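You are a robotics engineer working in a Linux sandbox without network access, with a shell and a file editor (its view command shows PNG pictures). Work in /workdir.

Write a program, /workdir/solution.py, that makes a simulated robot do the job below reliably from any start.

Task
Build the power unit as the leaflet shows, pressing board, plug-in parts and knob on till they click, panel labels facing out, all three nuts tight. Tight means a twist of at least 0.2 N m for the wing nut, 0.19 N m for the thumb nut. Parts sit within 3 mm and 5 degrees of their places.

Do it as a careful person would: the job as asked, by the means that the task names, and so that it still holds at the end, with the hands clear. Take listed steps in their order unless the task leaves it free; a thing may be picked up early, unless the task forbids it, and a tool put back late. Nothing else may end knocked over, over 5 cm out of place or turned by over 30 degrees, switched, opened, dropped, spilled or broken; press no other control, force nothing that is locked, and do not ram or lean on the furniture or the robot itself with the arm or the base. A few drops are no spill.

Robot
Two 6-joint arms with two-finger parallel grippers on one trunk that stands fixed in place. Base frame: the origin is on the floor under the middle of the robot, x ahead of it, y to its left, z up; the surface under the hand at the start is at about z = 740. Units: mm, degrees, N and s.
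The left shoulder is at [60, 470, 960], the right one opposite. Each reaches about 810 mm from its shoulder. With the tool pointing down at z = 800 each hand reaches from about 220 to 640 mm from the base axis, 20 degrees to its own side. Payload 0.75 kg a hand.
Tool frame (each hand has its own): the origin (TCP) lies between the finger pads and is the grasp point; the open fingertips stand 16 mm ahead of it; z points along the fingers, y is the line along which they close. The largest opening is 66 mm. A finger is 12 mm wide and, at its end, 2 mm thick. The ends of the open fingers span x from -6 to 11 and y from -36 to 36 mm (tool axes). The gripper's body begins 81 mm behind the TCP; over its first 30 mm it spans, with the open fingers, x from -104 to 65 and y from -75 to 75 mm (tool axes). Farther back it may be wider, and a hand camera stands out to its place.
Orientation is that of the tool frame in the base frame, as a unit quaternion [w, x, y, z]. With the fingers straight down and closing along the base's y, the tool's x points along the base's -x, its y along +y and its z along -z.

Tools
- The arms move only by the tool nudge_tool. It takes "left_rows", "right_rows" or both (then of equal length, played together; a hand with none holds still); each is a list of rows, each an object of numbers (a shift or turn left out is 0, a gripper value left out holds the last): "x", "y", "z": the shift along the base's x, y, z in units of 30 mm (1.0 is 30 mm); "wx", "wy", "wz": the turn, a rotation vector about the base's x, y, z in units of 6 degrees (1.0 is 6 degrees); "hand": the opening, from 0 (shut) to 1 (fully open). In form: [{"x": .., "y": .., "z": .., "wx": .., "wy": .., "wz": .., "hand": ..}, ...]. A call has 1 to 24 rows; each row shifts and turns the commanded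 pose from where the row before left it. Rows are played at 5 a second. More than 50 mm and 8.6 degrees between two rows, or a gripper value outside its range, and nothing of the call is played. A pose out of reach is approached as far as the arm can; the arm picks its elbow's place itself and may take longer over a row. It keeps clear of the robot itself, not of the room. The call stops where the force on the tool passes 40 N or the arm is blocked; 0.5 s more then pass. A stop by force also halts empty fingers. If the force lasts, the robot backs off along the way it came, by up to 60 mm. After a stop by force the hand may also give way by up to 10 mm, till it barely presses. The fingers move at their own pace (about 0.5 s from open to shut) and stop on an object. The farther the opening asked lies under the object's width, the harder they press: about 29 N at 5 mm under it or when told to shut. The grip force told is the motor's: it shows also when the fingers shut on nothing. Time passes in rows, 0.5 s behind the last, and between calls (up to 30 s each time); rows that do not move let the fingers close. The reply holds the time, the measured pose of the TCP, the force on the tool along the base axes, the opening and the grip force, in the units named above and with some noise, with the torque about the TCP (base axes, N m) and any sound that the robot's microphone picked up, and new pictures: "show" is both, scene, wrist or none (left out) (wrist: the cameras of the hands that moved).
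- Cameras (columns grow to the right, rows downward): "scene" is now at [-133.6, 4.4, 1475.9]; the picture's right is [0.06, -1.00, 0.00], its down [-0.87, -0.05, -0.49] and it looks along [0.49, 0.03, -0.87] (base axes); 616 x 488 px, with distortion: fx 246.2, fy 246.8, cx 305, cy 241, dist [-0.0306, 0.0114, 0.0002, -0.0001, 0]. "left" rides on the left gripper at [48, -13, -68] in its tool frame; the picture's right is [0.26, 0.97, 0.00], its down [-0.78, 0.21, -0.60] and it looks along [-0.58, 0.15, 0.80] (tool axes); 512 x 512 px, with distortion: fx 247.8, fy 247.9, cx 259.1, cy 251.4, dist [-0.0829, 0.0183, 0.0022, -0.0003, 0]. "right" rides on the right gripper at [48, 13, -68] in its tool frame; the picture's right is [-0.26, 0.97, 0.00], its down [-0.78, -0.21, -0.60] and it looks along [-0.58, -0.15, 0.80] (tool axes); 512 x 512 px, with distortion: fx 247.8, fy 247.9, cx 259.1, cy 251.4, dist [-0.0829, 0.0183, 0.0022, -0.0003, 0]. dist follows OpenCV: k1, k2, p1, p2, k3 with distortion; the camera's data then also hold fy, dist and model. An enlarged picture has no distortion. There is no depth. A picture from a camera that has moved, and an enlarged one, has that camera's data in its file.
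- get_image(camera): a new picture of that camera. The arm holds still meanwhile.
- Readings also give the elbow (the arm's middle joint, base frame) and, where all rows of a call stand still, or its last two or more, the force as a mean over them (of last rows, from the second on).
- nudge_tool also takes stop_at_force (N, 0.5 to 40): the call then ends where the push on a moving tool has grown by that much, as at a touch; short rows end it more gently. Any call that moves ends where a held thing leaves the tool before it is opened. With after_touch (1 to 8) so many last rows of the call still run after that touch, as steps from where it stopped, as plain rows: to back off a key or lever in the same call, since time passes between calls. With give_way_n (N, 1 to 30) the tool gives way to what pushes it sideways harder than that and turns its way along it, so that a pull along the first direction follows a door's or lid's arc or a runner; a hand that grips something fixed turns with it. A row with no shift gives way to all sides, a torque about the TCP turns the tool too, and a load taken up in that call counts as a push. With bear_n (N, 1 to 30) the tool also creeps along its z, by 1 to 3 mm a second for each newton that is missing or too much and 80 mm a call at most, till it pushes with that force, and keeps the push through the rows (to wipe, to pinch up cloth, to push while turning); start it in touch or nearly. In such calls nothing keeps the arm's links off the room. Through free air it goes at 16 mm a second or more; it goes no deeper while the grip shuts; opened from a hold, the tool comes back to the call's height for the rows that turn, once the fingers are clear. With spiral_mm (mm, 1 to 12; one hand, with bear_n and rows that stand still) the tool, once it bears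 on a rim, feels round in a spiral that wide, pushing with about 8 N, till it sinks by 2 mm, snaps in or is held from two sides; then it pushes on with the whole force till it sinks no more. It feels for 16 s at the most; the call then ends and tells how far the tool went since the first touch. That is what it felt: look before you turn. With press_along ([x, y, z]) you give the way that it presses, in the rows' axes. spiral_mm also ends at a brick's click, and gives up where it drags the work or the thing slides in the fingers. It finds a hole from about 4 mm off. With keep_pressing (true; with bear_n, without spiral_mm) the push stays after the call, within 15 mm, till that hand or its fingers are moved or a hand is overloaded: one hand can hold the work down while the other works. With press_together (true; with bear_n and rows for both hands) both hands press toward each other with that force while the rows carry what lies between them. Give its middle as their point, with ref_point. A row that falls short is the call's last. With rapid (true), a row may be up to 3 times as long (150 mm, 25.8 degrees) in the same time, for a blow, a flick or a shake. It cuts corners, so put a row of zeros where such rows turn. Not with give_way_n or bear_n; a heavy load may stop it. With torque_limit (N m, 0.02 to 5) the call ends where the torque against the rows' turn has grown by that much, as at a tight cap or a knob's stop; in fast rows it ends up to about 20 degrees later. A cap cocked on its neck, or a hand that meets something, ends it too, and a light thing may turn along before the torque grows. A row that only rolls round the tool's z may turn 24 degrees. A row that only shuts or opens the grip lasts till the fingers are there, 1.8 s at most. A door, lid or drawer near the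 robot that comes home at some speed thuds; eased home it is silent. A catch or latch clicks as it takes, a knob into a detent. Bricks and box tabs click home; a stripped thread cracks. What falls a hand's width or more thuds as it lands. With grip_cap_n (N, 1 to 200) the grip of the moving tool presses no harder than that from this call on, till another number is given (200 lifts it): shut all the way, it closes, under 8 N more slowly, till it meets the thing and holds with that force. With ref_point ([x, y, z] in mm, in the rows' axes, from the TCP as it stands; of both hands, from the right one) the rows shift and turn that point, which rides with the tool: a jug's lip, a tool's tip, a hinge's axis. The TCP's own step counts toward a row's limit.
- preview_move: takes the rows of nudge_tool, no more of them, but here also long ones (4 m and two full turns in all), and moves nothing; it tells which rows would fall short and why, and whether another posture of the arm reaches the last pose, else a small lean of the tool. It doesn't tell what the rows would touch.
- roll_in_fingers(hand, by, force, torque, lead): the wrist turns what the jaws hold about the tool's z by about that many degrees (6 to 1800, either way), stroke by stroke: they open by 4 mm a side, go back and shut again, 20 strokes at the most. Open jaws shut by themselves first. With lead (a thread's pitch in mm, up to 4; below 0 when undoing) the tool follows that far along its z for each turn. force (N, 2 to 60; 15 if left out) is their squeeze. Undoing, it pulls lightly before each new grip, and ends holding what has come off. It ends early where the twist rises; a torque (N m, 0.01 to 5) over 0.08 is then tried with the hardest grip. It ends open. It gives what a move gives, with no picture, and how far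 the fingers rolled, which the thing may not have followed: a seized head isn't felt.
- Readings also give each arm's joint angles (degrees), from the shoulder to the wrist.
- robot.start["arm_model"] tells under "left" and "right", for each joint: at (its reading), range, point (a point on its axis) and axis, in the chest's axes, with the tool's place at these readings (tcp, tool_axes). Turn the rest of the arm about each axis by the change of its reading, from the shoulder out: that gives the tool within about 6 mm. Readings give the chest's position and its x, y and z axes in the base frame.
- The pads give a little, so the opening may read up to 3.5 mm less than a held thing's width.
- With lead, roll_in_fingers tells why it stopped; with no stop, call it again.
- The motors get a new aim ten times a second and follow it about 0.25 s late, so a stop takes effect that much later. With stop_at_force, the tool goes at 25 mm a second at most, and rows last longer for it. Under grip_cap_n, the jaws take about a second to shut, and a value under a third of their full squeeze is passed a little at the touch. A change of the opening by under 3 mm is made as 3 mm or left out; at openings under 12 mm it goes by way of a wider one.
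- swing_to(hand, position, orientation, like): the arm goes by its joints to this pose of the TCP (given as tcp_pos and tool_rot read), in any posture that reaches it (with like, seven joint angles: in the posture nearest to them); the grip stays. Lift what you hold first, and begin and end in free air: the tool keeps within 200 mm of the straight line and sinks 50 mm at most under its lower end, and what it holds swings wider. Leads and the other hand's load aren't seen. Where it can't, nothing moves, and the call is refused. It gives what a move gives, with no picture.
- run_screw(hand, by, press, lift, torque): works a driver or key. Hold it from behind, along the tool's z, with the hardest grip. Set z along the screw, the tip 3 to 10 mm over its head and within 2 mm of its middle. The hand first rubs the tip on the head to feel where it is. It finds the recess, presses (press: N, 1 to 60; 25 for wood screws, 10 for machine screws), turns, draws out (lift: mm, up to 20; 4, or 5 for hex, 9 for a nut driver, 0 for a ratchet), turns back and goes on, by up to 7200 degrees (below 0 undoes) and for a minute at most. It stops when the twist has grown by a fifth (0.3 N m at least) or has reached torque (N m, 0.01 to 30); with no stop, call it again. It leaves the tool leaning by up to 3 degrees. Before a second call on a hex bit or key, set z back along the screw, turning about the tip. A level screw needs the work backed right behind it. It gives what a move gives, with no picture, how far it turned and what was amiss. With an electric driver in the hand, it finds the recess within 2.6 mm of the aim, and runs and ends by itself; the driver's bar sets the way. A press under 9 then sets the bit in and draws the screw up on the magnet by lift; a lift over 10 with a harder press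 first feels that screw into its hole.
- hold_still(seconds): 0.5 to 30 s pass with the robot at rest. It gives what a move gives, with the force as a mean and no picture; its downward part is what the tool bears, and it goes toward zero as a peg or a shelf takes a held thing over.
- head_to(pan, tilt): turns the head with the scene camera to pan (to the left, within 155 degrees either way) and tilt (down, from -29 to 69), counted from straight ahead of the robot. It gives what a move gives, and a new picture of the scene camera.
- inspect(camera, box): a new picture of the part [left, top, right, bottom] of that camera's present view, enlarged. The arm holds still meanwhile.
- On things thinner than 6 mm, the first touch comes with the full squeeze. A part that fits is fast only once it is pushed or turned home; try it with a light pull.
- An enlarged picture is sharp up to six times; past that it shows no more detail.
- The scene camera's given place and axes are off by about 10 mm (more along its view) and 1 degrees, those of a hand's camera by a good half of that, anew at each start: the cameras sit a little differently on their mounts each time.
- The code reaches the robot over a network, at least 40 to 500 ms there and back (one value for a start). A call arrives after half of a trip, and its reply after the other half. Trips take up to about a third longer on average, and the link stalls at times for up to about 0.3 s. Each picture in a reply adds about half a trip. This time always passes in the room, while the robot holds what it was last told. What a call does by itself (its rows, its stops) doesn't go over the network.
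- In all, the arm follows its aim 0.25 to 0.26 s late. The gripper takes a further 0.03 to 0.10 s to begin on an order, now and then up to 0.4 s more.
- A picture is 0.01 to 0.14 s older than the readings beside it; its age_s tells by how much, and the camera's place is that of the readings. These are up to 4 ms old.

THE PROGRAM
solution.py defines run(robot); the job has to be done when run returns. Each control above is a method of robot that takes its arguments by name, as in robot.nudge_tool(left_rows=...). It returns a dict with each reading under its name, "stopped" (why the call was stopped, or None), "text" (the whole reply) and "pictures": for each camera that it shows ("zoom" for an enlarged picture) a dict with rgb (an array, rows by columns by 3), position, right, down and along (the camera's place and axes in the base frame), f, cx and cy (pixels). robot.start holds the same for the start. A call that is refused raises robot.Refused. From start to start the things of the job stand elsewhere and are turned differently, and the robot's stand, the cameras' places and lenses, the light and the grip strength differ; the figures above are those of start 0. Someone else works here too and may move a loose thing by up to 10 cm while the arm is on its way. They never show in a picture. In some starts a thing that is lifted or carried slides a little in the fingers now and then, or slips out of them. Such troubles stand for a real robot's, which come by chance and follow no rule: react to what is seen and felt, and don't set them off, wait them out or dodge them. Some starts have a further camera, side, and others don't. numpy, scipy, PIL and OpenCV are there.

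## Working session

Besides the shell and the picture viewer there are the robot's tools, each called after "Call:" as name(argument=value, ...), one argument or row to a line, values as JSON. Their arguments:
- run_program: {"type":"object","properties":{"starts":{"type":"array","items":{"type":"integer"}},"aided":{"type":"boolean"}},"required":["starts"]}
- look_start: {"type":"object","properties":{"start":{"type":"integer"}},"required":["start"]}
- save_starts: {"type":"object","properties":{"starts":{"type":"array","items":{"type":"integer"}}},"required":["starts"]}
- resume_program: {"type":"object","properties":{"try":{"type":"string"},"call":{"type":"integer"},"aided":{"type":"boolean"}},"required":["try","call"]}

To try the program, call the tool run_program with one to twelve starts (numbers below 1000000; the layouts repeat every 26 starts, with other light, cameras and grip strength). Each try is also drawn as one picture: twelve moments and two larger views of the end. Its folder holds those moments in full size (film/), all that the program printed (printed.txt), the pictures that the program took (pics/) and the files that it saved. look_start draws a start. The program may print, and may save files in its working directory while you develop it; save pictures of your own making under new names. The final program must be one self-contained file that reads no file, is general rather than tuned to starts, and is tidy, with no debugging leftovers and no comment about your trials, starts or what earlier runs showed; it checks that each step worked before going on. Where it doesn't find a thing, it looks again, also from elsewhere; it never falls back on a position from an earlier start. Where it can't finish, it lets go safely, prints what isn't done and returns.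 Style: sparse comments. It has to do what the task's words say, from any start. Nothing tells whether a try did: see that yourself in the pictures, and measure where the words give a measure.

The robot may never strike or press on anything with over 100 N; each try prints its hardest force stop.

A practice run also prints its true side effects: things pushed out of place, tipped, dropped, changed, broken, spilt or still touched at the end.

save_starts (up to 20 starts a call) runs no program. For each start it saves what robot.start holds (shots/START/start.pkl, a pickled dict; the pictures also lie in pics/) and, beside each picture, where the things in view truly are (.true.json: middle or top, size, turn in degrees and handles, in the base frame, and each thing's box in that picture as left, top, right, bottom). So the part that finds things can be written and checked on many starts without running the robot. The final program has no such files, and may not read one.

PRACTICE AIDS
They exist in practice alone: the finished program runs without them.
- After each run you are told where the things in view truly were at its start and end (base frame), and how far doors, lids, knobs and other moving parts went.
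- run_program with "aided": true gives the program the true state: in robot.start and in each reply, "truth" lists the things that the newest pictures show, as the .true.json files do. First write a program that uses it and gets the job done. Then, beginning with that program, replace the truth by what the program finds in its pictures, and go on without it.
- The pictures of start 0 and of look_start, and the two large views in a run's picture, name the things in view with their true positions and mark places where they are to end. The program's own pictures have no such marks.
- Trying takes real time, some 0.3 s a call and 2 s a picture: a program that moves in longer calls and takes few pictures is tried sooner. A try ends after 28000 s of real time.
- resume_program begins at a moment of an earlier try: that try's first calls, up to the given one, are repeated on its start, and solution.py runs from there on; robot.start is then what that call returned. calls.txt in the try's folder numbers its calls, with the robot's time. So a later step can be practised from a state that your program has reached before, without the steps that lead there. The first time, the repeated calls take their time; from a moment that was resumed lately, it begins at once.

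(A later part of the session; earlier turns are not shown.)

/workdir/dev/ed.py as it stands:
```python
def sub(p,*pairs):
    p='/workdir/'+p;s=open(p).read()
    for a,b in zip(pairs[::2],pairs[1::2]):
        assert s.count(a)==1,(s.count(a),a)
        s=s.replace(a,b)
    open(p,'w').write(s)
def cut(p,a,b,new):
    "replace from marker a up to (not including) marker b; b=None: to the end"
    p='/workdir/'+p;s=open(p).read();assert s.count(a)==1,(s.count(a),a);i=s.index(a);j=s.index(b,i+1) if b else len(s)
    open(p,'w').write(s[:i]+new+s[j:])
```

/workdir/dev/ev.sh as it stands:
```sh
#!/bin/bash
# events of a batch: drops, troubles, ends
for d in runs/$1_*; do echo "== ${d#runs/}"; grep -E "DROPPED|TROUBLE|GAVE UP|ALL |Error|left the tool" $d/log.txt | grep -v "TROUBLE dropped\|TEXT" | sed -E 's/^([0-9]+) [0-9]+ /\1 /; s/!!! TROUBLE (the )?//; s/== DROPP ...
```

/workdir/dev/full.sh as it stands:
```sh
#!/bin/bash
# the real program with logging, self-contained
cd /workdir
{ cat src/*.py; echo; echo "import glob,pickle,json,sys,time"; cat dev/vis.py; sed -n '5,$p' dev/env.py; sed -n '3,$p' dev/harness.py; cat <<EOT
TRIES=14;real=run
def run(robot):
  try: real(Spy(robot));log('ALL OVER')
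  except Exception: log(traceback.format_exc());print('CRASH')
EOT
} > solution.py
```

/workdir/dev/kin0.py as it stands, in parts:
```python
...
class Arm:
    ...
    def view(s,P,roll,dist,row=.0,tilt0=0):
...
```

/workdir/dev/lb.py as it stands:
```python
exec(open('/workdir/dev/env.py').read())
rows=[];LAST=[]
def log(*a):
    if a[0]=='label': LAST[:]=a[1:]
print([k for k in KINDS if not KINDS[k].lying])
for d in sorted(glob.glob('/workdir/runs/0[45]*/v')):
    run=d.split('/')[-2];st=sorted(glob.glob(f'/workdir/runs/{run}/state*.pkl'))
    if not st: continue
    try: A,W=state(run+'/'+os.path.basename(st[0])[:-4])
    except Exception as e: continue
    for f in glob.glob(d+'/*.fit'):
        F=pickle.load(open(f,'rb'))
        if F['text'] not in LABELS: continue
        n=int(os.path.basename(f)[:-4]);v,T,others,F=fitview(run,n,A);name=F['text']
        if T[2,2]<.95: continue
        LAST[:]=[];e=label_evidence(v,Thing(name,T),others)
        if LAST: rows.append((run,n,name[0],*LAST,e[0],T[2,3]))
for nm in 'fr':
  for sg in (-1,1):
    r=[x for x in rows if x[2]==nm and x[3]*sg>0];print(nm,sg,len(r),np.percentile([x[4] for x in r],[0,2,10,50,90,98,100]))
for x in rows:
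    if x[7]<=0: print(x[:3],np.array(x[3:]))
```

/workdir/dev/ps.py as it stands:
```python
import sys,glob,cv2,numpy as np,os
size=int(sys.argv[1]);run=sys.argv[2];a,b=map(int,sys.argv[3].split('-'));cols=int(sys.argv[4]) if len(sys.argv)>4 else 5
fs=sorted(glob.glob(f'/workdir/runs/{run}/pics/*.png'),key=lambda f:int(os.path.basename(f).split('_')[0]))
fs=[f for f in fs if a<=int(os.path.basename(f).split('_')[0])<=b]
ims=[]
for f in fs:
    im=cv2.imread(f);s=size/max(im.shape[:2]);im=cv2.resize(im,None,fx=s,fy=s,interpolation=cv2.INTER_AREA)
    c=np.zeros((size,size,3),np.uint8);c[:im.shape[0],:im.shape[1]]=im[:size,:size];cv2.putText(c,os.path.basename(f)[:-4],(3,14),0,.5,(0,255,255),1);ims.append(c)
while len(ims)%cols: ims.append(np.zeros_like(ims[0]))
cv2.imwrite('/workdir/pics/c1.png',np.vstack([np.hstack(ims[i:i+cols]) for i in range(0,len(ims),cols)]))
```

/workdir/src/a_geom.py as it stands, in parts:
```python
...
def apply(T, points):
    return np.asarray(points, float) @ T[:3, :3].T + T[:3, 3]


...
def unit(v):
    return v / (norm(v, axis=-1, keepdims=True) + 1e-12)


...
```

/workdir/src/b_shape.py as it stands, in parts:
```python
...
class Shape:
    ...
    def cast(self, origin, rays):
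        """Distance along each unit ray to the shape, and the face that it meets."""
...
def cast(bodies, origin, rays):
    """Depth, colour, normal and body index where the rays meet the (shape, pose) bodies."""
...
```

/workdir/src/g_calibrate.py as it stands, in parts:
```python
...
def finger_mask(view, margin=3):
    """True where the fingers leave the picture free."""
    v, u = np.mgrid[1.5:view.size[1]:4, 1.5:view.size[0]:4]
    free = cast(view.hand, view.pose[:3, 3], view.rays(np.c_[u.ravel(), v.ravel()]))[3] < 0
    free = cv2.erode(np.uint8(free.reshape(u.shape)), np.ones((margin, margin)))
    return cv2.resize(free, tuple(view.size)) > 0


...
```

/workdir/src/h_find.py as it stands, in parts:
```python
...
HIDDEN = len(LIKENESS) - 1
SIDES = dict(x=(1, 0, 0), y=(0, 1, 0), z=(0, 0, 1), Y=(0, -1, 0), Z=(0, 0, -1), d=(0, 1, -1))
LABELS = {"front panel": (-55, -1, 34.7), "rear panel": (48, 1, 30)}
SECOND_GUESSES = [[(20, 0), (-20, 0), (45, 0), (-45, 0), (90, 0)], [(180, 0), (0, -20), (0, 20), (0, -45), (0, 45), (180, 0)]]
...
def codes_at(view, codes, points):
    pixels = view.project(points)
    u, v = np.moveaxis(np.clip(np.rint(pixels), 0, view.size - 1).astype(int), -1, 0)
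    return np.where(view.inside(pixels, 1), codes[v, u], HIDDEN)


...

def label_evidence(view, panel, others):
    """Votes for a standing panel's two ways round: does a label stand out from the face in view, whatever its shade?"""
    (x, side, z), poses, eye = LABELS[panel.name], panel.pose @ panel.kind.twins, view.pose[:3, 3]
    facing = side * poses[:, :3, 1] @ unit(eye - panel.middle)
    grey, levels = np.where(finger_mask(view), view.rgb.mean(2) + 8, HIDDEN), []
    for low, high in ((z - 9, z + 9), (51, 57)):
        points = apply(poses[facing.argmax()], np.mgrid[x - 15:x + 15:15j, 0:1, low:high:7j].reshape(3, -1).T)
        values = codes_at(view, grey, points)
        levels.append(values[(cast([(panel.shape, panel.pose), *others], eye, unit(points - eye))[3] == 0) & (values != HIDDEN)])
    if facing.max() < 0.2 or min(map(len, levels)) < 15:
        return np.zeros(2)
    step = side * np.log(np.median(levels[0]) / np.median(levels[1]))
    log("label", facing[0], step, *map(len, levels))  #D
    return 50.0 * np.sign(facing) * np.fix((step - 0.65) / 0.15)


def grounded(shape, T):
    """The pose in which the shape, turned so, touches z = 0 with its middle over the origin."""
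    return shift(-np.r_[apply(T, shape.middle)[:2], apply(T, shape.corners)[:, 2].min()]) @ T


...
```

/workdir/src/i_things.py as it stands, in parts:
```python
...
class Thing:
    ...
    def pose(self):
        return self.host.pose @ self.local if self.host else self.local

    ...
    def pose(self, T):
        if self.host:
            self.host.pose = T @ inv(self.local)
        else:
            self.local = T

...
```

View /workdir/pics/c1.png

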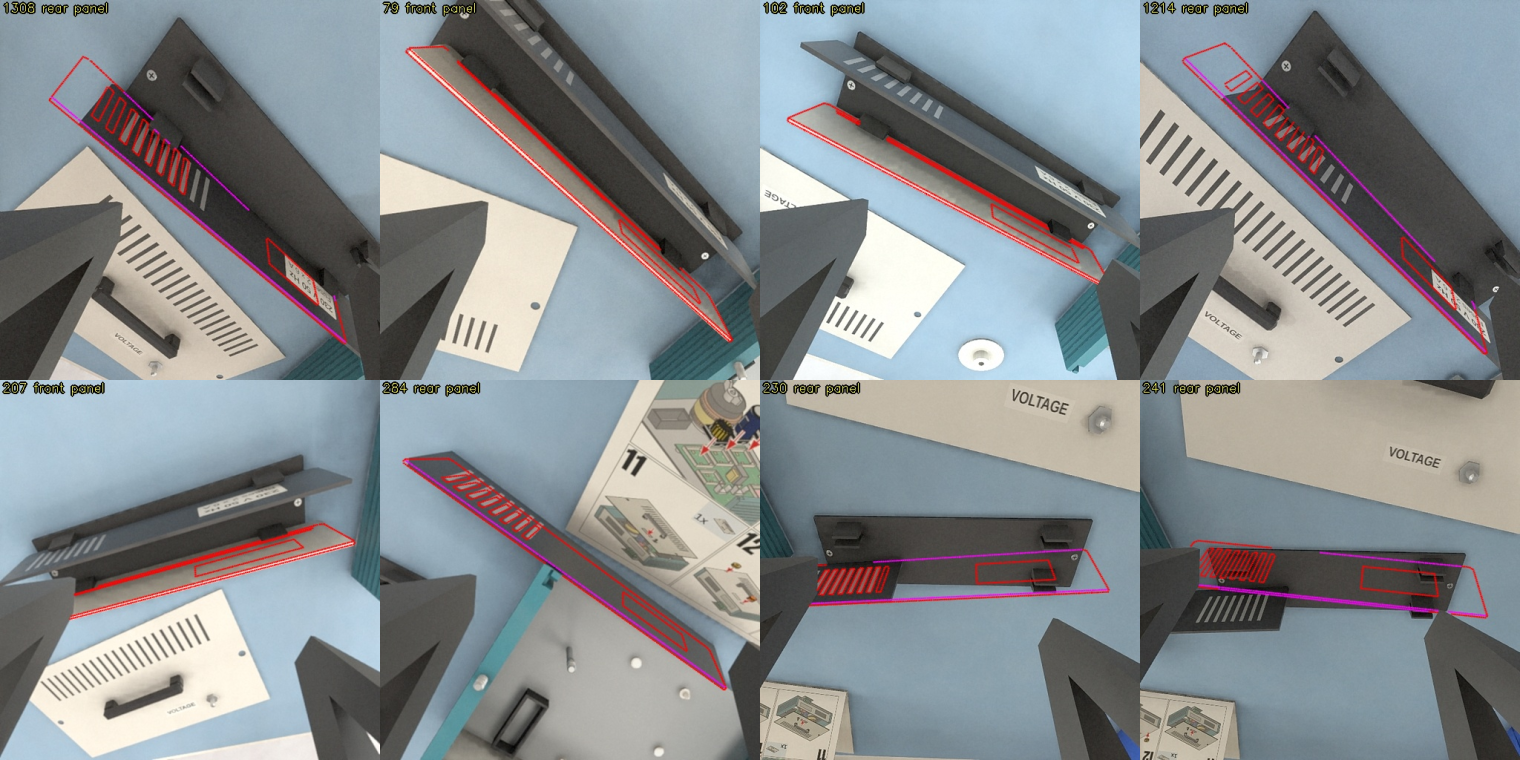

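```bash
cd /workdir && python3 - <<'E'
exec(open('dev/ed.py').read())
cut('src/h_find.py','def label_evidence','def grounded','''def label_evidence(view, panel, others):
    """Votes for a standing panel's two ways round: does a label stand out from the face in view, whatever its shade?"""
    (middle, side, z), poses, eye = LABELS[panel.name], panel.pose @ panel.kind.twins, view.pose[:3, 3]
    facing = side * poses[:, :3, 1] @ unit(eye - panel.middle)
    tones = np.where(finger_mask(view), side * np.log(view.rgb.mean(2) + 8), HIDDEN)

    def tones_at(x, low, high):
        points = apply(poses[facing.argmax()], np.mgrid[x - 12:x + 12:19j, 0:1, low:high:7j].reshape(3, -1).T)
        values = codes_at(view, tones, points)
        return values[(cast([(panel.shape, panel.pose), *others], eye, unit(points - eye))[3] == 0) & (values != HIDDEN)]

    patches = [(tones_at(x, z - 10, z + 10), tones_at(x, 52, 58)) for x in (middle - 13, middle + 13)]
    steps = [np.percentile(label, 33) - np.median(plate) for label, plate in patches if min(len(label), len(plate)) > 30]
    if facing.max() < 0.2 or not steps:
        return np.zeros(2)
    log("label", facing[0], max(steps), len(steps), 0)  #D
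    return 50.0 * np.sign(facing) * np.fix((max(steps) - 0.65) / 0.15)


''')
sub('src/h_find.py','"rear panel": (48, 1, 30)','"rear panel": (60, 1, 30)')
E
python3 dev/lb.py
```

```text
['front panel', 'rear panel']
f -1 6 [0.02 0.04 0.08 0.15 0.2  0.22 0.22]
f 1 190 [-0.07  0.23  1.43  1.5   1.63  1.68  1.78]
r -1 84 [-0.4  -0.39 -0.31 -0.1  -0.    0.36  1.01]
r 1 101 [-0.02  0.41  0.75  1.04  1.34  1.42  1.43]
('042_start1', 1323, 'r') [  0.22   0.76   2.     0.     0.   743.6 ]
('042_start3', 1351, 'r') [  0.22   0.69   2.     0.     0.   743.18]
('043_start47', 1212, 'r') [  0.21   0.64   2.     0.    -0.   743.94]
('044_start55', 1328, 'r') [  0.23   0.76   2.     0.     0.   743.15]
('044_start63', 1448, 'f') [   0.61   -0.03    2.      0.   -200.    746.01]
('044_start63', 1085, 'f') [   0.49   -0.07    2.      0.   -200.    745.85]
('044_start66', 1120, 'r') [  0.21   0.76   2.     0.     0.   743.6 ]
('044_start67', 1189, 'r') [  0.21   0.68   2.     0.     0.   743.31]
('044_start72', 1257, 'r') [  0.21   0.74   2.     0.     0.   743.33]
('046_start200', 79, 'f') [   0.2     0.2     2.      0.   -100.    744.99]
('046_start201', 230, 'r') [   0.51   -0.01    2.      0.   -200.    743.46]
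('046_start201', 241, 'r') [  0.59   0.41   2.     0.   -50.   743.65]
('046_start202', 102, 'f') [   0.32    0.23    2.      0.   -100.    744.02]
('046_start202', 407, 'r') [  0.29   0.75   2.     0.     0.   744.4 ]
('046_start202', 243, 'r') [  0.2    0.8    2.     0.     0.   744.08]
('046_start208', 207, 'f') [   0.3     0.14    2.      0.   -150.    745.02]
('046_start208', 284, 'r') [   0.27   -0.02    2.      0.   -200.    737.28]
('049_start322', 1309, 'r') [  0.22   0.77   2.     0.     0.   743.12]
('050_start337', 1271, 'r') [  0.22   0.78   2.     0.     0.   742.87]
('050_start358', 1151, 'r') [  0.22   0.76   2.     0.     0.   743.72]
('050_start359', 1262, 'r') [  0.22   0.73   2.     0.     0.   743.14]
('055_start375', 1117, 'r') [  0.23   0.78   2.     0.     0.   742.95]
('055_start381', 1222, 'r') [  0.24   0.8    2.     0.     0.   744.49]
('055_start400', 1324, 'r') [  0.22   0.69   2.     0.     0.   743.41]
('058_start411', 1253, 'r') [  0.21   0.73   2.     0.     0.   742.3 ]
('058_start412', 1379, 'r') [  -0.54    1.01    2.      0.   -100.    746.2 ]
('059_start412', 1384, 'r') [  -0.54    1.01    2.      0.   -100.    746.32]
```

```bash
cd /workdir && python3 - <<'E'
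exec(open('dev/ed.py').read())
sub('src/h_find.py','(-55, -1, 34.7), "rear panel": (60, 1, 30)}','(-55, -1, 34.7, 0.8), "rear panel": (60, 1, 30, 0.4)}',
 '(middle, side, z), poses','(middle, side, z, least), poses','(max(steps) - 0.65)','(max(steps) - least)')
E
cat > /tmp/t414.py <<'E'
exec(open('/workdir/dev/env.py').read())
def log(*a): print(*a)
j=json.load(open('/workdir/runs/060_start414/pics/1217_zoom.json'));print({k:v for k,v in j.items()})
im=cv2.imread('/workdir/runs/060_start414/pics/1217_zoom.png')[...,::-1];print(im.shape)
g=np.log(im.mean(2)+8)
s=im.shape[0]/300
for x in (110,130,150,170,190,230): print(x,[round(g[int(y*s),int(x*s)],2) for y in range(135+(x-110)//7,170+(x-110)//7,4)])
E
python3 /tmp/t414.py; python3 dev/lb.py | tail -14
```

```text
{'position': [360.0, 156.7, 979.3], 'right': [0.9792, 0.2023, 0.015], 'down': [0.1353, -0.7063, 0.6949], 'along': [0.1511, -0.6784, -0.719], 'f': 393.5, 'cx': 274.5, 'cy': 360.9, 'age_s': 0.049}
(512, 512, 3)
110 [np.float64(4.37), np.float64(4.43), np.float64(4.58), np.float64(4.67), np.float64(4.72), np.float64(4.78), np.float64(4.79), np.float64(5.15), np.float64(5.13)]
130 [np.float64(4.35), np.float64(4.52), np.float64(4.63), np.float64(4.68), np.float64(4.72), np.float64(4.8), np.float64(4.78), np.float64(5.51), np.float64(5.16)]
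150 [np.float64(4.34), np.float64(4.39), np.float64(4.55), np.float64(4.67), np.float64(4.69), np.float64(4.73), np.float64(4.78), np.float64(4.85), np.float64(5.15)]
170 [np.float64(4.27), np.float64(4.35), np.float64(4.42), np.float64(4.55), np.float64(4.62), np.float64(4.69), np.float64(4.72), np.float64(4.78), np.float64(5.16)]
190 [np.float64(4.03), np.float64(4.17), np.float64(4.23), np.float64(4.37), np.float64(4.53), np.float64(4.66), np.float64(4.72), np.float64(4.8), np.float64(5.47)]
230 [np.float64(4.04), np.float64(4.25), np.float64(4.34), np.float64(4.48), np.float64(4.64), np.float64(4.71), np.float64(4.78), np.float64(4.8), np.float64(5.43)]
f -1 6 [0.02 0.04 0.08 0.15 0.2  0.22 0.22]
f 1 190 [-0.07  0.23  1.43  1.5   1.63  1.68  1.78]
r -1 84 [-0.4  -0.39 -0.31 -0.1  -0.    0.36  1.01]
r 1 101 [-0.02  0.41  0.75  1.04  1.34  1.42  1.43]
('044_start63', 1448, 'f') [   0.61   -0.03    2.      0.   -250.    746.01]
('044_start63', 1085, 'f') [   0.49   -0.07    2.      0.   -250.    745.85]
('046_start200', 79, 'f') [   0.2     0.2     2.      0.   -150.    744.99]
('046_start201', 230, 'r') [   0.51   -0.01    2.      0.   -100.    743.46]
('046_start201', 241, 'r') [  0.59   0.41   2.     0.     0.   743.65]
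('046_start202', 102, 'f') [   0.32    0.23    2.      0.   -150.    744.02]
('046_start208', 207, 'f') [   0.3     0.14    2.      0.   -200.    745.02]
('046_start208', 284, 'r') [   0.27   -0.02    2.      0.   -100.    737.28]
('058_start412', 1379, 'r') [  -0.54    1.01    2.      0.   -200.    746.2 ]
('059_start412', 1384, 'r') [  -0.54    1.01    2.      0.   -200.    746.32]
```

```bash
cd /workdir && python3 dev/lint.py && bash dev/full.sh; ls runs/060_start401/film | tail -5; cat > dev/ends.py <<'E'
import sys,glob,cv2,numpy as np,os
ims=[]
for d in sorted(glob.glob(f'/workdir/runs/{sys.argv[1]}_*')):
    fs=sorted(glob.glob(d+'/pics/*_left.png')+glob.glob(d+'/pics/*_right.png'),key=lambda f:int(os.path.basename(f).split('_')[0]))
    im=cv2.resize(cv2.imread(fs[-1]),(330,330),interpolation=cv2.INTER_AREA)
    z=sorted(glob.glob(d+'/pics/*_zoom.png'),key=lambda f:int(os.path.basename(f).split('_')[0]))[-1]
    im[-120:,-120:]=cv2.resize(cv2.imread(z),(120,120),interpolation=cv2.INTER_AREA)
    cv2.putText(im,d.split('start')[-1],(3,324),0,.6,(0,255,255),2);ims.append(im)
while len(ims)%4: ims.append(np.zeros_like(ims[0]))
cv2.imwrite('/workdir/pics/c1.png',np.vstack([np.hstack(ims[i:i+4]) for i in range(0,len(ims),4)]))
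E
python3 dev/ends.py 060
```

```text
attr? {'SPREAD', 'from_matrix', 'create_group', 'setter', 'from_rotvec', 'as_rotvec', 'askew', 'CELLS', 'CORNER'}
name? set() unused set()
2882 lines; long: 0
07_1302s.png
08_1602s.png
09_2184s.png
10_2550s.png
11_2830s.png
```

View /workdir/pics/c1.png

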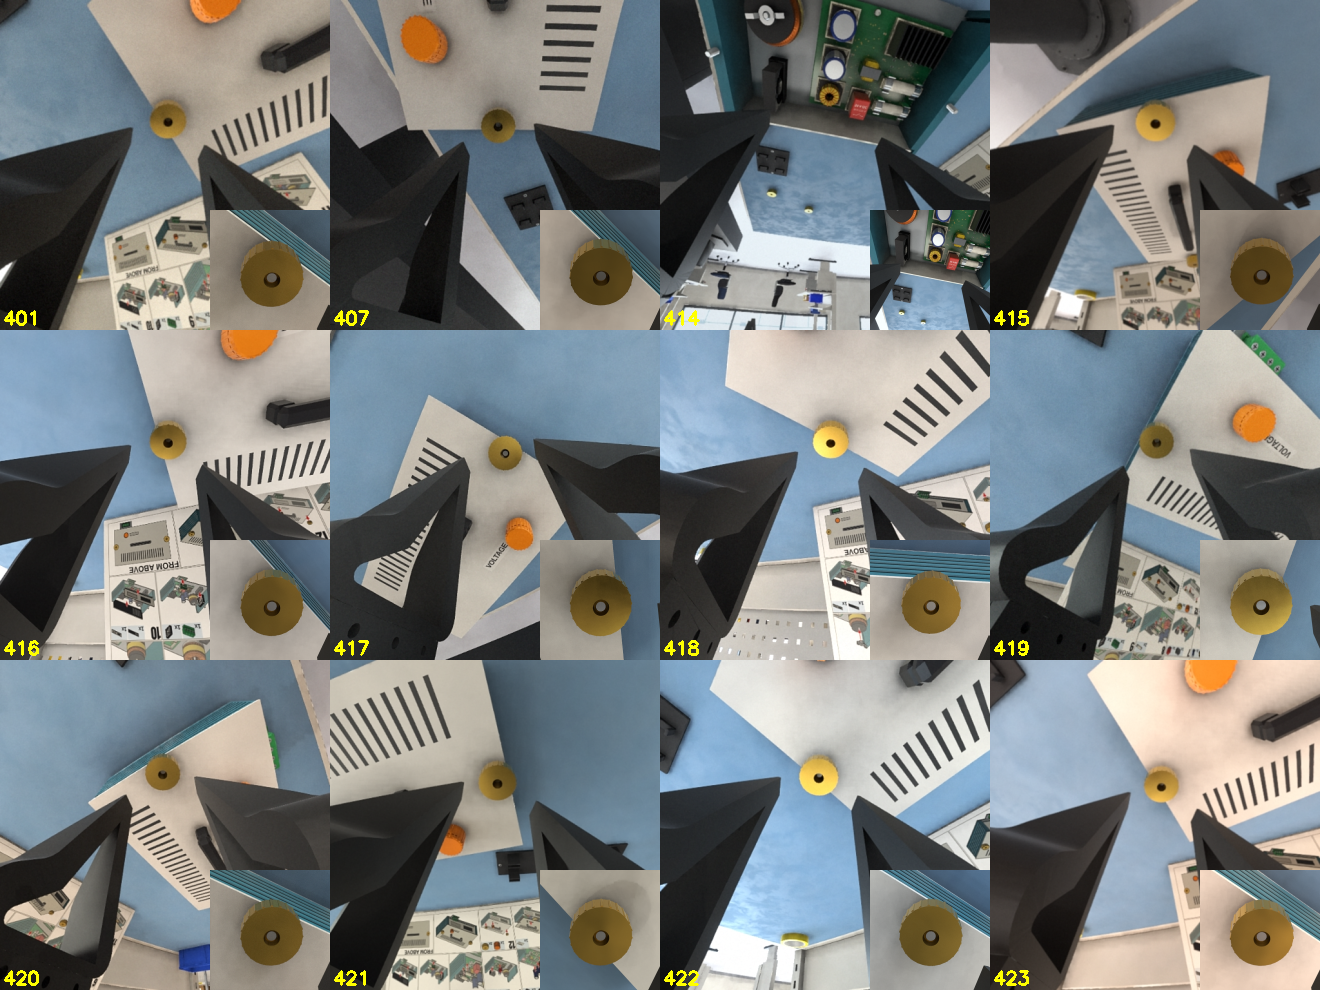

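Call:
run_program(
  starts=[414,424,425,426,427,428,429,430,431,432,433,434],
)

```text
start 414: the program ran to its end; ended at 2419 s after 1912 calls; force stops 0; side effects: none; picture: runs/061_start414/film.png
truly, at the start (base frame, mm): unit chassis middle [481.0, 72.0, 781.0], turned 8.0 degrees; white transformer seat middle [386.0, 234.0, 747.0], turned -90.0 degrees; ring transformer middle [276.0, 81.0, 755.0], turned -19.0 degrees; clamp disc middle [474.0, 233.0, 744.0], turned -111.0 degrees; case fan middle [406.0, -215.0, 765.0], turned 96.0 degrees; white front panel middle [490.0, 405.0, 775.0], turned -90.0 degrees; black rear panel middle [530.0, 405.0, 775.0], turned -90.0 degrees; unit lid middle [323.0, 425.0, 753.0], turned -79.0 degrees; main board middle [515.0, -133.0, 752.0], turned -92.0 degrees; blue capacitor middle [538.0, -389.0, 752.0], turned -106.0 degrees; blue capacitor middle [283.0, -368.0, 752.0], turned 91.0 degrees; yellow choke middle [443.0, -398.0, 751.0], turned 74.0 degrees; red relay middle [365.0, -280.0, 751.0], turned 96.0 degrees; black heat sink middle [577.0, -270.0, 756.0], turned -39.0 degrees; white fuse middle [276.0, -125.0, 755.0], turned -90.0 degrees; white fuse middle [312.0, -125.0, 755.0], turned -90.0 degrees
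truly, at the end (base frame, mm): unit chassis middle [381.0, 91.0, 781.0], turned 3.0 degrees; unit lid middle [381.0, 104.0, 821.0], turned 3.0 degrees; main board middle [420.0, 107.0, 764.0], turned 4.0 degrees; thumb nut middle [254.0, 98.0, 817.0], turned 99.0 degrees; thumb nut middle [506.0, 112.0, 817.0], turned -87.0 degrees; orange knob middle [454.0, 60.0, 822.0], turned 46.0 degrees; green terminal plug middle [455.0, 11.0, 758.0], turned 4.0 degrees

start 424: the program ran to its end; ended at 2702 s after 1863 calls; force stops 0; side effects: none; picture: runs/061_start424/film.png
truly, at the start (base frame, mm): unit chassis middle [441.0, 311.0, 781.0], turned -87.0 degrees; white transformer seat middle [274.0, 412.0, 747.0], turned -23.0 degrees; ring transformer middle [256.0, 318.0, 755.0], turned -91.0 degrees; clamp disc middle [256.0, 212.0, 744.0], turned -78.0 degrees; case fan middle [455.0, -231.0, 765.0], turned -39.0 degrees; white front panel middle [490.0, 605.0, 775.0], turned -90.0 degrees; black rear panel middle [530.0, 605.0, 775.0], turned -90.0 degrees; unit lid middle [368.0, 636.0, 753.0], turned -96.0 degrees; main board middle [544.0, 71.0, 752.0], turned -83.0 degrees; blue capacitor middle [589.0, 294.0, 752.0], turned -141.0 degrees; blue capacitor middle [387.0, 48.0, 752.0], turned -7.0 degrees; yellow choke middle [582.0, -65.0, 751.0], turned 65.0 degrees; red relay middle [286.0, -169.0, 751.0], turned 116.0 degrees; black heat sink middle [649.0, -62.0, 756.0], turned 53.0 degrees; white fuse middle [276.0, 75.0, 755.0], turned -90.0 degrees; white fuse middle [312.0, 75.0, 755.0], turned -90.0 degrees
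truly, at the end (base frame, mm): unit chassis middle [437.0, 312.0, 781.0], turned -87.0 degrees; white front panel middle [377.0, 309.0, 777.0], turned -87.0 degrees; unit lid middle [450.0, 313.0, 821.0], turned -87.0 degrees; thumb nut middle [459.0, 187.0, 817.0], turned 151.0 degrees; thumb nut middle [444.0, 439.0, 817.0], turned -149.0 degrees; orange knob middle [406.0, 240.0, 822.0], turned -44.0 degrees; green terminal plug middle [357.0, 237.0, 758.0], turned -87.0 degrees

start 425: the program ran to its end; ended at 2630 s after 1857 calls; force stops 0; side effects: none; picture: runs/061_start425/film.png
truly, at the start (base frame, mm): unit chassis middle [496.0, 50.0, 781.0], turned -90.0 degrees; white transformer seat middle [318.0, 218.0, 747.0], turned 15.0 degrees; ring transformer middle [335.0, 76.0, 755.0], turned -90.0 degrees; clamp disc middle [354.0, 1.0, 744.0], turned -142.0 degrees; case fan middle [591.0, -356.0, 765.0], turned 67.0 degrees; white front panel middle [540.0, 355.0, 775.0], turned -90.0 degrees; black rear panel middle [580.0, 355.0, 775.0], turned -90.0 degrees; unit lid middle [377.0, 469.0, 753.0], turned 99.0 degrees; main board middle [587.0, -203.0, 752.0], turned -92.0 degrees; blue capacitor middle [501.0, -333.0, 752.0], turned 150.0 degrees; blue capacitor middle [463.0, -403.0, 752.0], turned -163.0 degrees; yellow choke middle [655.0, -58.0, 751.0], turned -50.0 degrees; red relay middle [291.0, -238.0, 751.0], turned -99.0 degrees; black heat sink middle [750.0, -315.0, 756.0], turned 137.0 degrees; white fuse middle [326.0, -175.0, 755.0], turned -90.0 degrees; white fuse middle [362.0, -175.0, 755.0], turned -90.0 degrees
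truly, at the end (base frame, mm): unit chassis middle [409.0, 177.0, 781.0], turned -78.0 degrees; black rear panel middle [495.0, 197.0, 777.0], turned -78.0 degrees; unit lid middle [422.0, 181.0, 821.0], turned -78.0 degrees; thumb nut middle [449.0, 57.0, 817.0], turned -60.0 degrees

start 426: the program ran to its end; ended at 2730 s after 2106 calls; force stops 1, the hardest at 40 N; side effects: none; picture: runs/061_start426/film.png
truly, at the start (base frame, mm): unit chassis middle [443.0, 122.0, 781.0], turned -90.0 degrees; white transformer seat middle [277.0, 231.0, 747.0], turned 6.0 degrees; ring transformer middle [267.0, 122.0, 755.0], turned 108.0 degrees; clamp disc middle [295.0, 39.0, 744.0], turned -174.0 degrees; case fan middle [328.0, -214.0, 765.0], turned -7.0 degrees; white front panel middle [490.0, 405.0, 775.0], turned -90.0 degrees; black rear panel middle [530.0, 405.0, 775.0], turned -90.0 degrees; unit lid middle [335.0, 429.0, 753.0], turned -77.0 degrees; main board middle [477.0, -140.0, 752.0], turned -92.0 degrees; blue capacitor middle [299.0, -43.0, 752.0], turned -16.0 degrees; blue capacitor middle [597.0, -43.0, 752.0], turned 21.0 degrees; yellow choke middle [278.0, -304.0, 751.0], turned 66.0 degrees; red relay middle [536.0, -321.0, 751.0], turned -102.0 degrees; black heat sink middle [609.0, -257.0, 756.0], turned -92.0 degrees; white fuse middle [276.0, -125.0, 755.0], turned -90.0 degrees; white fuse middle [312.0, -125.0, 755.0], turned -90.0 degrees
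truly, at the end (base frame, mm): unit chassis middle [341.0, 112.0, 781.0], turned -71.0 degrees; white front panel middle [284.0, 92.0, 777.0], turned -71.0 degrees; black rear panel middle [426.0, 141.0, 777.0], turned -71.0 degrees; unit lid middle [355.0, 117.0, 821.0], turned -70.0 degrees; thumb nut middle [313.0, 236.0, 817.0], turned 24.0 degrees; thumb nut middle [396.0, -2.0, 817.0], turned 143.0 degrees; orange knob middle [333.0, 35.0, 822.0], turned 19.0 degrees; green terminal plug middle [285.0, 18.0, 758.0], turned -70.0 degrees

start 427: the program ran to its end; ended at 2590 s after 1756 calls; force stops 0; side effects: none; picture: runs/061_start427/film.png
truly, at the start (base frame, mm): unit chassis middle [531.0, 207.0, 781.0], turned -89.0 degrees; white transformer seat middle [318.0, 391.0, 747.0], turned -90.0 degrees; ring transformer middle [373.0, 263.0, 755.0], turned -85.0 degrees; clamp disc middle [366.0, 153.0, 744.0], turned -71.0 degrees; case fan middle [574.0, -235.0, 765.0], turned -1.0 degrees; white front panel middle [540.0, 555.0, 775.0], turned -90.0 degrees; black rear panel middle [580.0, 555.0, 775.0], turned -90.0 degrees; unit lid middle [356.0, 594.0, 753.0], turned -90.0 degrees; main board middle [434.0, -177.0, 752.0], turned -177.0 degrees; blue capacitor middle [300.0, -140.0, 752.0], turned 76.0 degrees; blue capacitor middle [642.0, -227.0, 752.0], turned -90.0 degrees; yellow choke middle [426.0, 10.0, 751.0], turned 152.0 degrees; red relay middle [310.0, -64.0, 751.0], turned 73.0 degrees; black heat sink middle [612.0, -122.0, 756.0], turned -93.0 degrees; white fuse middle [326.0, 25.0, 755.0], turned -90.0 degrees; white fuse middle [362.0, 25.0, 755.0], turned -90.0 degrees
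truly, at the end (base frame, mm): unit chassis middle [475.0, 276.0, 781.0], turned -84.0 degrees; white transformer seat middle [513.0, 361.0, 753.0], turned -126.0 degrees; ring transformer middle [513.0, 362.0, 764.0], turned -115.0 degrees; clamp disc middle [514.0, 360.0, 783.0], turned -76.0 degrees; case fan middle [441.0, 353.0, 771.0], turned -84.0 degrees; white front panel middle [414.0, 270.0, 777.0], turned -84.0 degrees; black rear panel middle [563.0, 286.0, 777.0], turned -84.0 degrees; unit lid middle [488.0, 277.0, 821.0], turned -84.0 degrees; main board middle [493.0, 238.0, 764.0], turned -84.0 degrees; blue capacitor middle [490.0, 288.0, 776.0], turned -84.0 degrees; blue capacitor middle [528.0, 292.0, 776.0], turned -84.0 degrees; yellow choke middle [450.0, 281.0, 765.0], turned -84.0 degrees; red relay middle [451.0, 239.0, 770.0], turned -84.0 degrees; black heat sink middle [537.0, 208.0, 770.0], turned 96.0 degrees; white fuse middle [458.0, 191.0, 766.0], turned -84.0 degrees; white fuse middle [490.0, 194.0, 766.0], turned -84.0 degrees

start 428: the program ran to its end; ended at 2778 s after 1889 calls; force stops 0; side effects: none; picture: runs/061_start428/film.png
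truly, at the start (base frame, mm): unit chassis middle [469.0, 244.0, 781.0], turned -178.0 degrees; white transformer seat middle [265.0, 328.0, 747.0], turned -109.0 degrees; ring transformer middle [268.0, 228.0, 755.0], turned 41.0 degrees; clamp disc middle [251.0, 143.0, 744.0], turned -89.0 degrees; case fan middle [295.0, -120.0, 765.0], turned -66.0 degrees; white front panel middle [490.0, 505.0, 775.0], turned -90.0 degrees; black rear panel middle [530.0, 505.0, 775.0], turned -90.0 degrees; unit lid middle [363.0, 556.0, 753.0], turned -92.0 degrees; main board middle [509.0, -22.0, 752.0], turned -89.0 degrees; blue capacitor middle [389.0, -99.0, 752.0], turned 177.0 degrees; blue capacitor middle [612.0, -233.0, 752.0], turned 154.0 degrees; yellow choke middle [525.0, -261.0, 751.0], turned 102.0 degrees; red relay middle [640.0, -138.0, 751.0], turned 148.0 degrees; black heat sink middle [514.0, -186.0, 756.0], turned 112.0 degrees; white fuse middle [276.0, -25.0, 755.0], turned -90.0 degrees; white fuse middle [312.0, -25.0, 755.0], turned -90.0 degrees
truly, at the end (base frame, mm): unit chassis middle [441.0, 257.0, 781.0], turned -170.0 degrees; unit lid middle [445.0, 243.0, 821.0], turned -170.0 degrees; thumb nut middle [319.0, 222.0, 817.0], turned -110.0 degrees; thumb nut middle [568.0, 264.0, 817.0], turned -5.0 degrees; orange knob middle [367.0, 278.0, 822.0], turned -111.0 degrees; green terminal plug middle [358.0, 328.0, 758.0], turned -171.0 degrees

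start 429: the program ran to its end; ended at 2997 s after 2347 calls; force stops 0; side effects: none; picture: runs/061_start429/film.png
truly, at the start (base frame, mm): unit chassis middle [562.0, 141.0, 781.0], turned -96.0 degrees; white transformer seat middle [369.0, 273.0, 747.0], turned -96.0 degrees; ring transformer middle [381.0, 171.0, 755.0], turned -111.0 degrees; clamp disc middle [395.0, 65.0, 744.0], turned -84.0 degrees; case fan middle [451.0, -237.0, 765.0], turned 143.0 degrees; white front panel middle [590.0, 455.0, 775.0], turned -90.0 degrees; black rear panel middle [630.0, 455.0, 775.0], turned -90.0 degrees; unit lid middle [446.0, 472.0, 753.0], turned -77.0 degrees; main board middle [640.0, -93.0, 752.0], turned -92.0 degrees; blue capacitor middle [524.0, -197.0, 752.0], turned 62.0 degrees; blue capacitor middle [484.0, -330.0, 752.0], turned 10.0 degrees; yellow choke middle [382.0, -178.0, 751.0], turned 122.0 degrees; red relay middle [357.0, -299.0, 751.0], turned 42.0 degrees; black heat sink middle [679.0, -244.0, 756.0], turned -149.0 degrees; white fuse middle [376.0, -75.0, 755.0], turned -90.0 degrees; white fuse middle [412.0, -75.0, 755.0], turned -90.0 degrees
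truly, at the end (base frame, mm): unit chassis middle [410.0, 195.0, 781.0], turned -86.0 degrees; black rear panel middle [500.0, 200.0, 777.0], turned -86.0 degrees; unit lid middle [424.0, 195.0, 821.0], turned -86.0 degrees; thumb nut middle [416.0, 322.0, 817.0], turned -84.0 degrees; thumb nut middle [432.0, 70.0, 817.0], turned 98.0 degrees; orange knob middle [381.0, 122.0, 822.0], turned 93.0 degrees

start 430: the program ran to its end; ended at 458 s after 214 calls; force stops 0; side effects: none; picture: runs/061_start430/film.png
truly, at the start (base frame, mm): unit chassis middle [460.0, 299.0, 781.0], turned -74.0 degrees; white transformer seat middle [275.0, 427.0, 747.0], turned -82.0 degrees; ring transformer middle [262.0, 334.0, 755.0], turned -83.0 degrees; clamp disc middle [290.0, 252.0, 744.0], turned -93.0 degrees; case fan middle [336.0, -176.0, 765.0], turned -152.0 degrees; white front panel middle [490.0, 605.0, 775.0], turned -90.0 degrees; black rear panel middle [530.0, 605.0, 775.0], turned -90.0 degrees; unit lid middle [342.0, 685.0, 753.0], turned -82.0 degrees; main board middle [571.0, 29.0, 752.0], turned -99.0 degrees; blue capacitor middle [333.0, -81.0, 752.0], turned -27.0 degrees; blue capacitor middle [395.0, -157.0, 752.0], turned 63.0 degrees; yellow choke middle [416.0, 50.0, 751.0], turned 131.0 degrees; red relay middle [443.0, -243.0, 751.0], turned 133.0 degrees; black heat sink middle [229.0, 85.0, 756.0], turned -75.0 degrees; white fuse middle [276.0, 75.0, 755.0], turned -90.0 degrees; white fuse middle [312.0, 75.0, 755.0], turned -90.0 degrees
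truly, at the end (base frame, mm): unit chassis middle [460.0, 299.0, 781.0], turned -74.0 degrees; white transformer seat middle [485.0, 389.0, 753.0], turned -81.0 degrees; ring transformer middle [262.0, 334.0, 755.0], turned -83.0 degrees; clamp disc middle [290.0, 252.0, 744.0], turned -93.0 degrees; case fan middle [336.0, -176.0, 765.0], turned -152.0 degrees; white front panel middle [490.0, 605.0, 775.0], turned -90.0 degrees; black rear panel middle [530.0, 605.0, 775.0], turned -90.0 degrees; unit lid middle [342.0, 685.0, 753.0], turned -82.0 degrees; main board middle [642.0, 17.0, 752.0], turned -100.0 degrees; blue capacitor middle [333.0, -81.0, 752.0], turned -27.0 degrees; blue capacitor middle [395.0, -157.0, 752.0], turned 63.0 degrees; yellow choke middle [416.0, 50.0, 751.0], turned 131.0 degrees; red relay middle [443.0, -243.0, 751.0], turned 133.0 degrees; black heat sink middle [229.0, 85.0, 756.0], turned -75.0 degrees; white fuse middle [276.0, 75.0, 755.0], turned -90.0 degrees; white fuse middle [312.0, 75.0, 755.0], turned -90.0 degrees
Stopped, because the board or its place is out of reach. Not done: board, transformer, disc, wing nut, choke, capacitor, capacitor, heat sink, relay, fuse, fuse, terminal block, fan, front panel, rear panel, lid, knob, thumb nut, thumb nut

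start 431: the program ran to its end; ended at 2730 s after 2002 calls; force stops 0; side effects: none; picture: runs/061_start431/film.png
truly, at the start (base frame, mm): unit chassis middle [486.0, 202.0, 781.0], turned -81.0 degrees; white transformer seat middle [269.0, 342.0, 747.0], turned -75.0 degrees; ring transformer middle [283.0, 230.0, 755.0], turned -98.0 degrees; clamp disc middle [253.0, 147.0, 744.0], turned 144.0 degrees; case fan middle [457.0, -166.0, 765.0], turned 76.0 degrees; white front panel middle [490.0, 505.0, 775.0], turned -90.0 degrees; black rear panel middle [530.0, 505.0, 775.0], turned -90.0 degrees; unit lid middle [358.0, 537.0, 753.0], turned 95.0 degrees; main board middle [598.0, -86.0, 752.0], turned 57.0 degrees; blue capacitor middle [388.0, -144.0, 752.0], turned 129.0 degrees; blue capacitor middle [287.0, -208.0, 752.0], turned 7.0 degrees; yellow choke middle [318.0, -344.0, 751.0], turned -73.0 degrees; red relay middle [349.0, -205.0, 751.0], turned 13.0 degrees; black heat sink middle [356.0, -275.0, 756.0], turned 96.0 degrees; white fuse middle [276.0, -25.0, 755.0], turned -90.0 degrees; white fuse middle [312.0, -25.0, 755.0], turned -90.0 degrees
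truly, at the end (base frame, mm): unit chassis middle [428.0, 230.0, 781.0], turned -108.0 degrees; white front panel middle [371.0, 250.0, 777.0], turned -109.0 degrees; unit lid middle [441.0, 225.0, 821.0], turned -108.0 degrees; main board middle [429.0, 188.0, 764.0], turned -108.0 degrees; thumb nut middle [481.0, 345.0, 817.0], turned 34.0 degrees; thumb nut middle [402.0, 106.0, 817.0], turned -44.0 degrees; orange knob middle [374.0, 173.0, 822.0], turned 148.0 degrees; green terminal plug middle [326.0, 190.0, 758.0], turned -108.0 degrees

start 432: the program ran to its end; ended at 2790 s after 2042 calls; force stops 1, the hardest at 40 N; side effects: none; picture: runs/061_start432/film.png
truly, at the start (base frame, mm): unit chassis middle [496.0, 100.0, 781.0], turned -90.0 degrees; white transformer seat middle [334.0, 218.0, 747.0], turned -103.0 degrees; ring transformer middle [315.0, 113.0, 755.0], turned -97.0 degrees; clamp disc middle [344.0, 42.0, 744.0], turned -87.0 degrees; case fan middle [549.0, -405.0, 765.0], turned 7.0 degrees; white front panel middle [540.0, 405.0, 775.0], turned -90.0 degrees; black rear panel middle [580.0, 405.0, 775.0], turned -90.0 degrees; unit lid middle [410.0, 435.0, 753.0], turned -103.0 degrees; main board middle [565.0, -145.0, 752.0], turned -90.0 degrees; blue capacitor middle [360.0, -209.0, 752.0], turned -9.0 degrees; blue capacitor middle [301.0, -23.0, 752.0], turned -48.0 degrees; yellow choke middle [412.0, -273.0, 751.0], turned 88.0 degrees; red relay middle [423.0, -112.0, 751.0], turned -40.0 degrees; black heat sink middle [659.0, -306.0, 756.0], turned 110.0 degrees; white fuse middle [326.0, -125.0, 755.0], turned -90.0 degrees; white fuse middle [362.0, -125.0, 755.0], turned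 -90.0 degrees
truly, at the end (base frame, mm): unit chassis middle [365.0, 116.0, 781.0], turned -91.0 degrees; unit lid middle [379.0, 116.0, 821.0], turned -91.0 degrees; thumb nut middle [378.0, -10.0, 817.0], turned -160.0 degrees; thumb nut middle [381.0, 242.0, 817.0], turned -104.0 degrees

start 433: the program ran to its end; ended at 2800 s after 2000 calls; force stops 0; side effects: none; picture: runs/061_start433/film.png
truly, at the start (base frame, mm): unit chassis middle [483.0, 121.0, 781.0], turned -91.0 degrees; white transformer seat middle [319.0, 250.0, 747.0], turned -90.0 degrees; ring transformer middle [446.0, -119.0, 755.0], turned 24.0 degrees; clamp disc middle [297.0, 13.0, 744.0], turned 174.0 degrees; case fan middle [498.0, -370.0, 765.0], turned -140.0 degrees; white front panel middle [540.0, 405.0, 775.0], turned -90.0 degrees; black rear panel middle [580.0, 405.0, 775.0], turned -90.0 degrees; unit lid middle [413.0, 511.0, 753.0], turned -89.0 degrees; main board middle [582.0, -124.0, 752.0], turned -106.0 degrees; blue capacitor middle [641.0, 27.0, 752.0], turned -98.0 degrees; blue capacitor middle [370.0, -435.0, 752.0], turned -67.0 degrees; yellow choke middle [410.0, -316.0, 751.0], turned -124.0 degrees; red relay middle [284.0, -180.0, 751.0], turned 84.0 degrees; black heat sink middle [361.0, -241.0, 756.0], turned -152.0 degrees; white fuse middle [326.0, -125.0, 755.0], turned -90.0 degrees; white fuse middle [362.0, -125.0, 755.0], turned -90.0 degrees
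truly, at the end (base frame, mm): unit chassis middle [393.0, 172.0, 781.0], turned -113.0 degrees; white transformer seat middle [469.0, 226.0, 753.0], turned -133.0 degrees; ring transformer middle [468.0, 226.0, 764.0], turned 53.0 degrees; clamp disc middle [469.0, 227.0, 783.0], turned 176.0 degrees; case fan middle [401.0, 255.0, 771.0], turned -113.0 degrees; white front panel middle [338.0, 196.0, 777.0], turned -113.0 degrees; black rear panel middle [476.0, 137.0, 777.0], turned -113.0 degrees; unit lid middle [407.0, 166.0, 821.0], turned -112.0 degrees; main board middle [391.0, 129.0, 764.0], turned -113.0 degrees; blue capacitor middle [412.0, 175.0, 776.0], turned -112.0 degrees; blue capacitor middle [447.0, 160.0, 776.0], turned -113.0 degrees; yellow choke middle [374.0, 188.0, 765.0], turned -113.0 degrees; red relay middle [354.0, 151.0, 770.0], turned -114.0 degrees; black heat sink middle [415.0, 82.0, 770.0], turned 67.0 degrees; white fuse middle [337.0, 105.0, 766.0], turned 67.0 degrees; white fuse middle [367.0, 93.0, 766.0], turned 67.0 degrees

start 434: the program ran to its end; ended at 2718 s after 1690 calls; force stops 0; side effects: none; picture: runs/061_start434/film.png
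truly, at the start (base frame, mm): unit chassis middle [485.0, 267.0, 781.0], turned -83.0 degrees; white transformer seat middle [249.0, 358.0, 747.0], turned 154.0 degrees; ring transformer middle [286.0, 263.0, 755.0], turned -88.0 degrees; clamp disc middle [205.0, -28.0, 744.0], turned 129.0 degrees; case fan middle [617.0, -126.0, 765.0], turned 140.0 degrees; white front panel middle [490.0, 555.0, 775.0], turned -90.0 degrees; black rear panel middle [530.0, 555.0, 775.0], turned -90.0 degrees; unit lid middle [332.0, 626.0, 753.0], turned 112.0 degrees; main board middle [491.0, 15.0, 752.0], turned -84.0 degrees; blue capacitor middle [303.0, 119.0, 752.0], turned -13.0 degrees; blue capacitor middle [371.0, 19.0, 752.0], turned -64.0 degrees; yellow choke middle [543.0, -244.0, 751.0], turned -172.0 degrees; red relay middle [304.0, -66.0, 751.0], turned -142.0 degrees; black heat sink middle [600.0, 26.0, 756.0], turned -86.0 degrees; white fuse middle [276.0, 25.0, 755.0], turned -90.0 degrees; white fuse middle [312.0, 25.0, 755.0], turned -90.0 degrees
truly, at the end (base frame, mm): unit chassis middle [483.0, 268.0, 781.0], turned -84.0 degrees; white front panel middle [423.0, 261.0, 777.0], turned -84.0 degrees; unit lid middle [497.0, 269.0, 821.0], turned -84.0 degrees; thumb nut middle [483.0, 395.0, 817.0], turned 68.0 degrees; thumb nut middle [511.0, 144.0, 817.0], turned -82.0 degrees; orange knob middle [457.0, 194.0, 822.0], turned -97.0 degrees; green terminal plug middle [407.0, 189.0, 758.0], turned -84.0 degrees
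```

```bash
cd /workdir; cut -c1-170 runs/061_start430/log.txt | sed -n 20,75p; bash dev/ev.sh 061 | cut -c1-400
```

```text
56 94 thumb 83/82
56 94 thumb 82
56 94 disc 93/53
56 94 fan 85/56
56 94 heat  77
56 94 wing  71
56 94 #### STATE 0 seat
56 94 == pick seat 0.74 left 20 10.28
58 118 sight seat 0.91 0.97 561 [-0.6 0.2 -0.3 -0.0 0.1 -0.4]
62 124 at [0.3 0.1 -0.8 0.2 0.2 -0.3]
63 125 grip 17.30 31.00
65 126 held 0.77 484 [0.3 0.0 0.4 0.0 0.1 -0.1] 17.30
65 126 put 0.27 True [488.7 386.7 746.0]
67 130 held 0.75 480 [-0.0 0.0 0.0 -0.0 -0.0 -0.0] 17.30
68 130 unit 0.66 471 [0.1 0.2 -0.4 0.0 0.2 -0.1]
71 133 held 0.74 480 [-0.0 0.0 0.0 -0.0 -0.0 -0.0] 17.30
72 133 unit 0.74 475 [-0.0 -0.0 0.0 -0.1 -0.0 0.1]
73 135 at [0.6 0.0 -0.4 0.3 0.1 0.5]
84 147 sunk [-0.4 0.4 -0.2 0.4 0.1 0.7]
88 151 unit 0.73 462 [-0.0 0.1 -0.0 -0.0 -0.1 -0.1]
89 151 sight seat 0.80 0.97 547 [-0.2 -0.4 0.0 -0.5 -0.2 -0.7]
89 151 check [-0.6 -0.1 0.0 -0.0 0.0 0.0] 
89 151 #### STATE 1 board
92 155 unit 0.72 592 [0.0 -0.1 0.4 0.1 0.0 0.0]
92 155 == pick board 2.64 left 22 29.88
94 160 sight board 0.16 0.23 467 [0.6 1.5 0.0 0.2 -0.1 -1.4]
94 160 !!! TROUBLE the board is not where it was
104 181 search board [(0.69, 646, 15, 752)]
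104 181 freeing 23 0 inf
104 181 !!! TROUBLE the board or its place is out of reach
113 204 search board [(0.68, 646, 15, 752)]
113 204 freeing 23 0 inf
113 204 !!! TROUBLE the board or its place is out of reach
122 226 search board [(0.68, 646, 15, 752)]
122 226 freeing 23 0 inf
122 226 !!! TROUBLE the board or its place is out of reach
131 248 search board [(0.68, 646, 15, 752)]
131 248 freeing 23 0 inf
131 248 !!! TROUBLE the board or its place is out of reach
140 271 search board [(0.67, 646, 15, 752)]
140 271 freeing 23 0 inf
140 271 !!! TROUBLE the board or its place is out of reach
149 293 search board [(0.69, 646, 15, 751)]
149 293 freeing 23 0 inf
149 293 !!! TROUBLE the board or its place is out of reach
158 314 search board [(0.68, 646, 15, 752)]
158 314 freeing 23 0 inf
158 314 !!! TROUBLE the board or its place is out of reach
167 337 search board [(0.68, 646, 15, 752)]
167 337 freeing 23 0 inf
167 337 !!! TROUBLE the board or its place is out of reach
176 359 search board [(0.68, 646, 15, 752)]
176 359 freeing 23 0 inf
176 359 !!! TROUBLE the board or its place is out of reach
185 381 search board [(0.68, 646, 15, 752)]
185 381 freeing 23 0 inf
== 061_start414
1912 ALL OVER;
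== 061_start424
1863 ALL OVER;
== 061_start425
1332 thumb nut is not where it was;1857 ALL OVER;
== 061_start426
191 right the held thing left the tool;1048 left the force on the tool passed its limit at 40 N (the readings;1768 left the held thing left the tool;1791 left the held thing left the tool;1813 right the held thing left the tool;2106 ALL OVER;
== 061_start427
1756 ALL OVER;
== 061_start428
1176 rear panel has turned in the fingers;1889 ALL OVER;
== 061_start429
1501 thumb nut does not sit right;1504 thumb nut is not where it was;1601 thumb nut does not sit right;1604 thumb nut is not where it was;1702 thumb nut does not sit right;1705 thumb nut is not where it was;2347 ALL OVER;
== 061_start430
94 board is not where it was;104 board or its place is out of reach;113 board or its place is out of reach;122 board or its place is out of reach;131 board or its place is out of reach;140 board or its place is out of reach;149 board or its place is out of reach;158 board or its place is out of reach;167 board or its place is out of reach;176 board or its place is out of reach;185 board or its pla
== 061_start431
234 wing nut is not where it was;2002 ALL OVER;
== 061_start432
300 wing nut is not where it was;703 unit is not where it was;1128 fuse does not sit right;2042 ALL OVER;
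== 061_start433
660 a poor grip on the choke;664 choke is not where it was;697 left the held thing left the tool;2000 ALL OVER;
== 061_start434
1690 ALL OVER;
```

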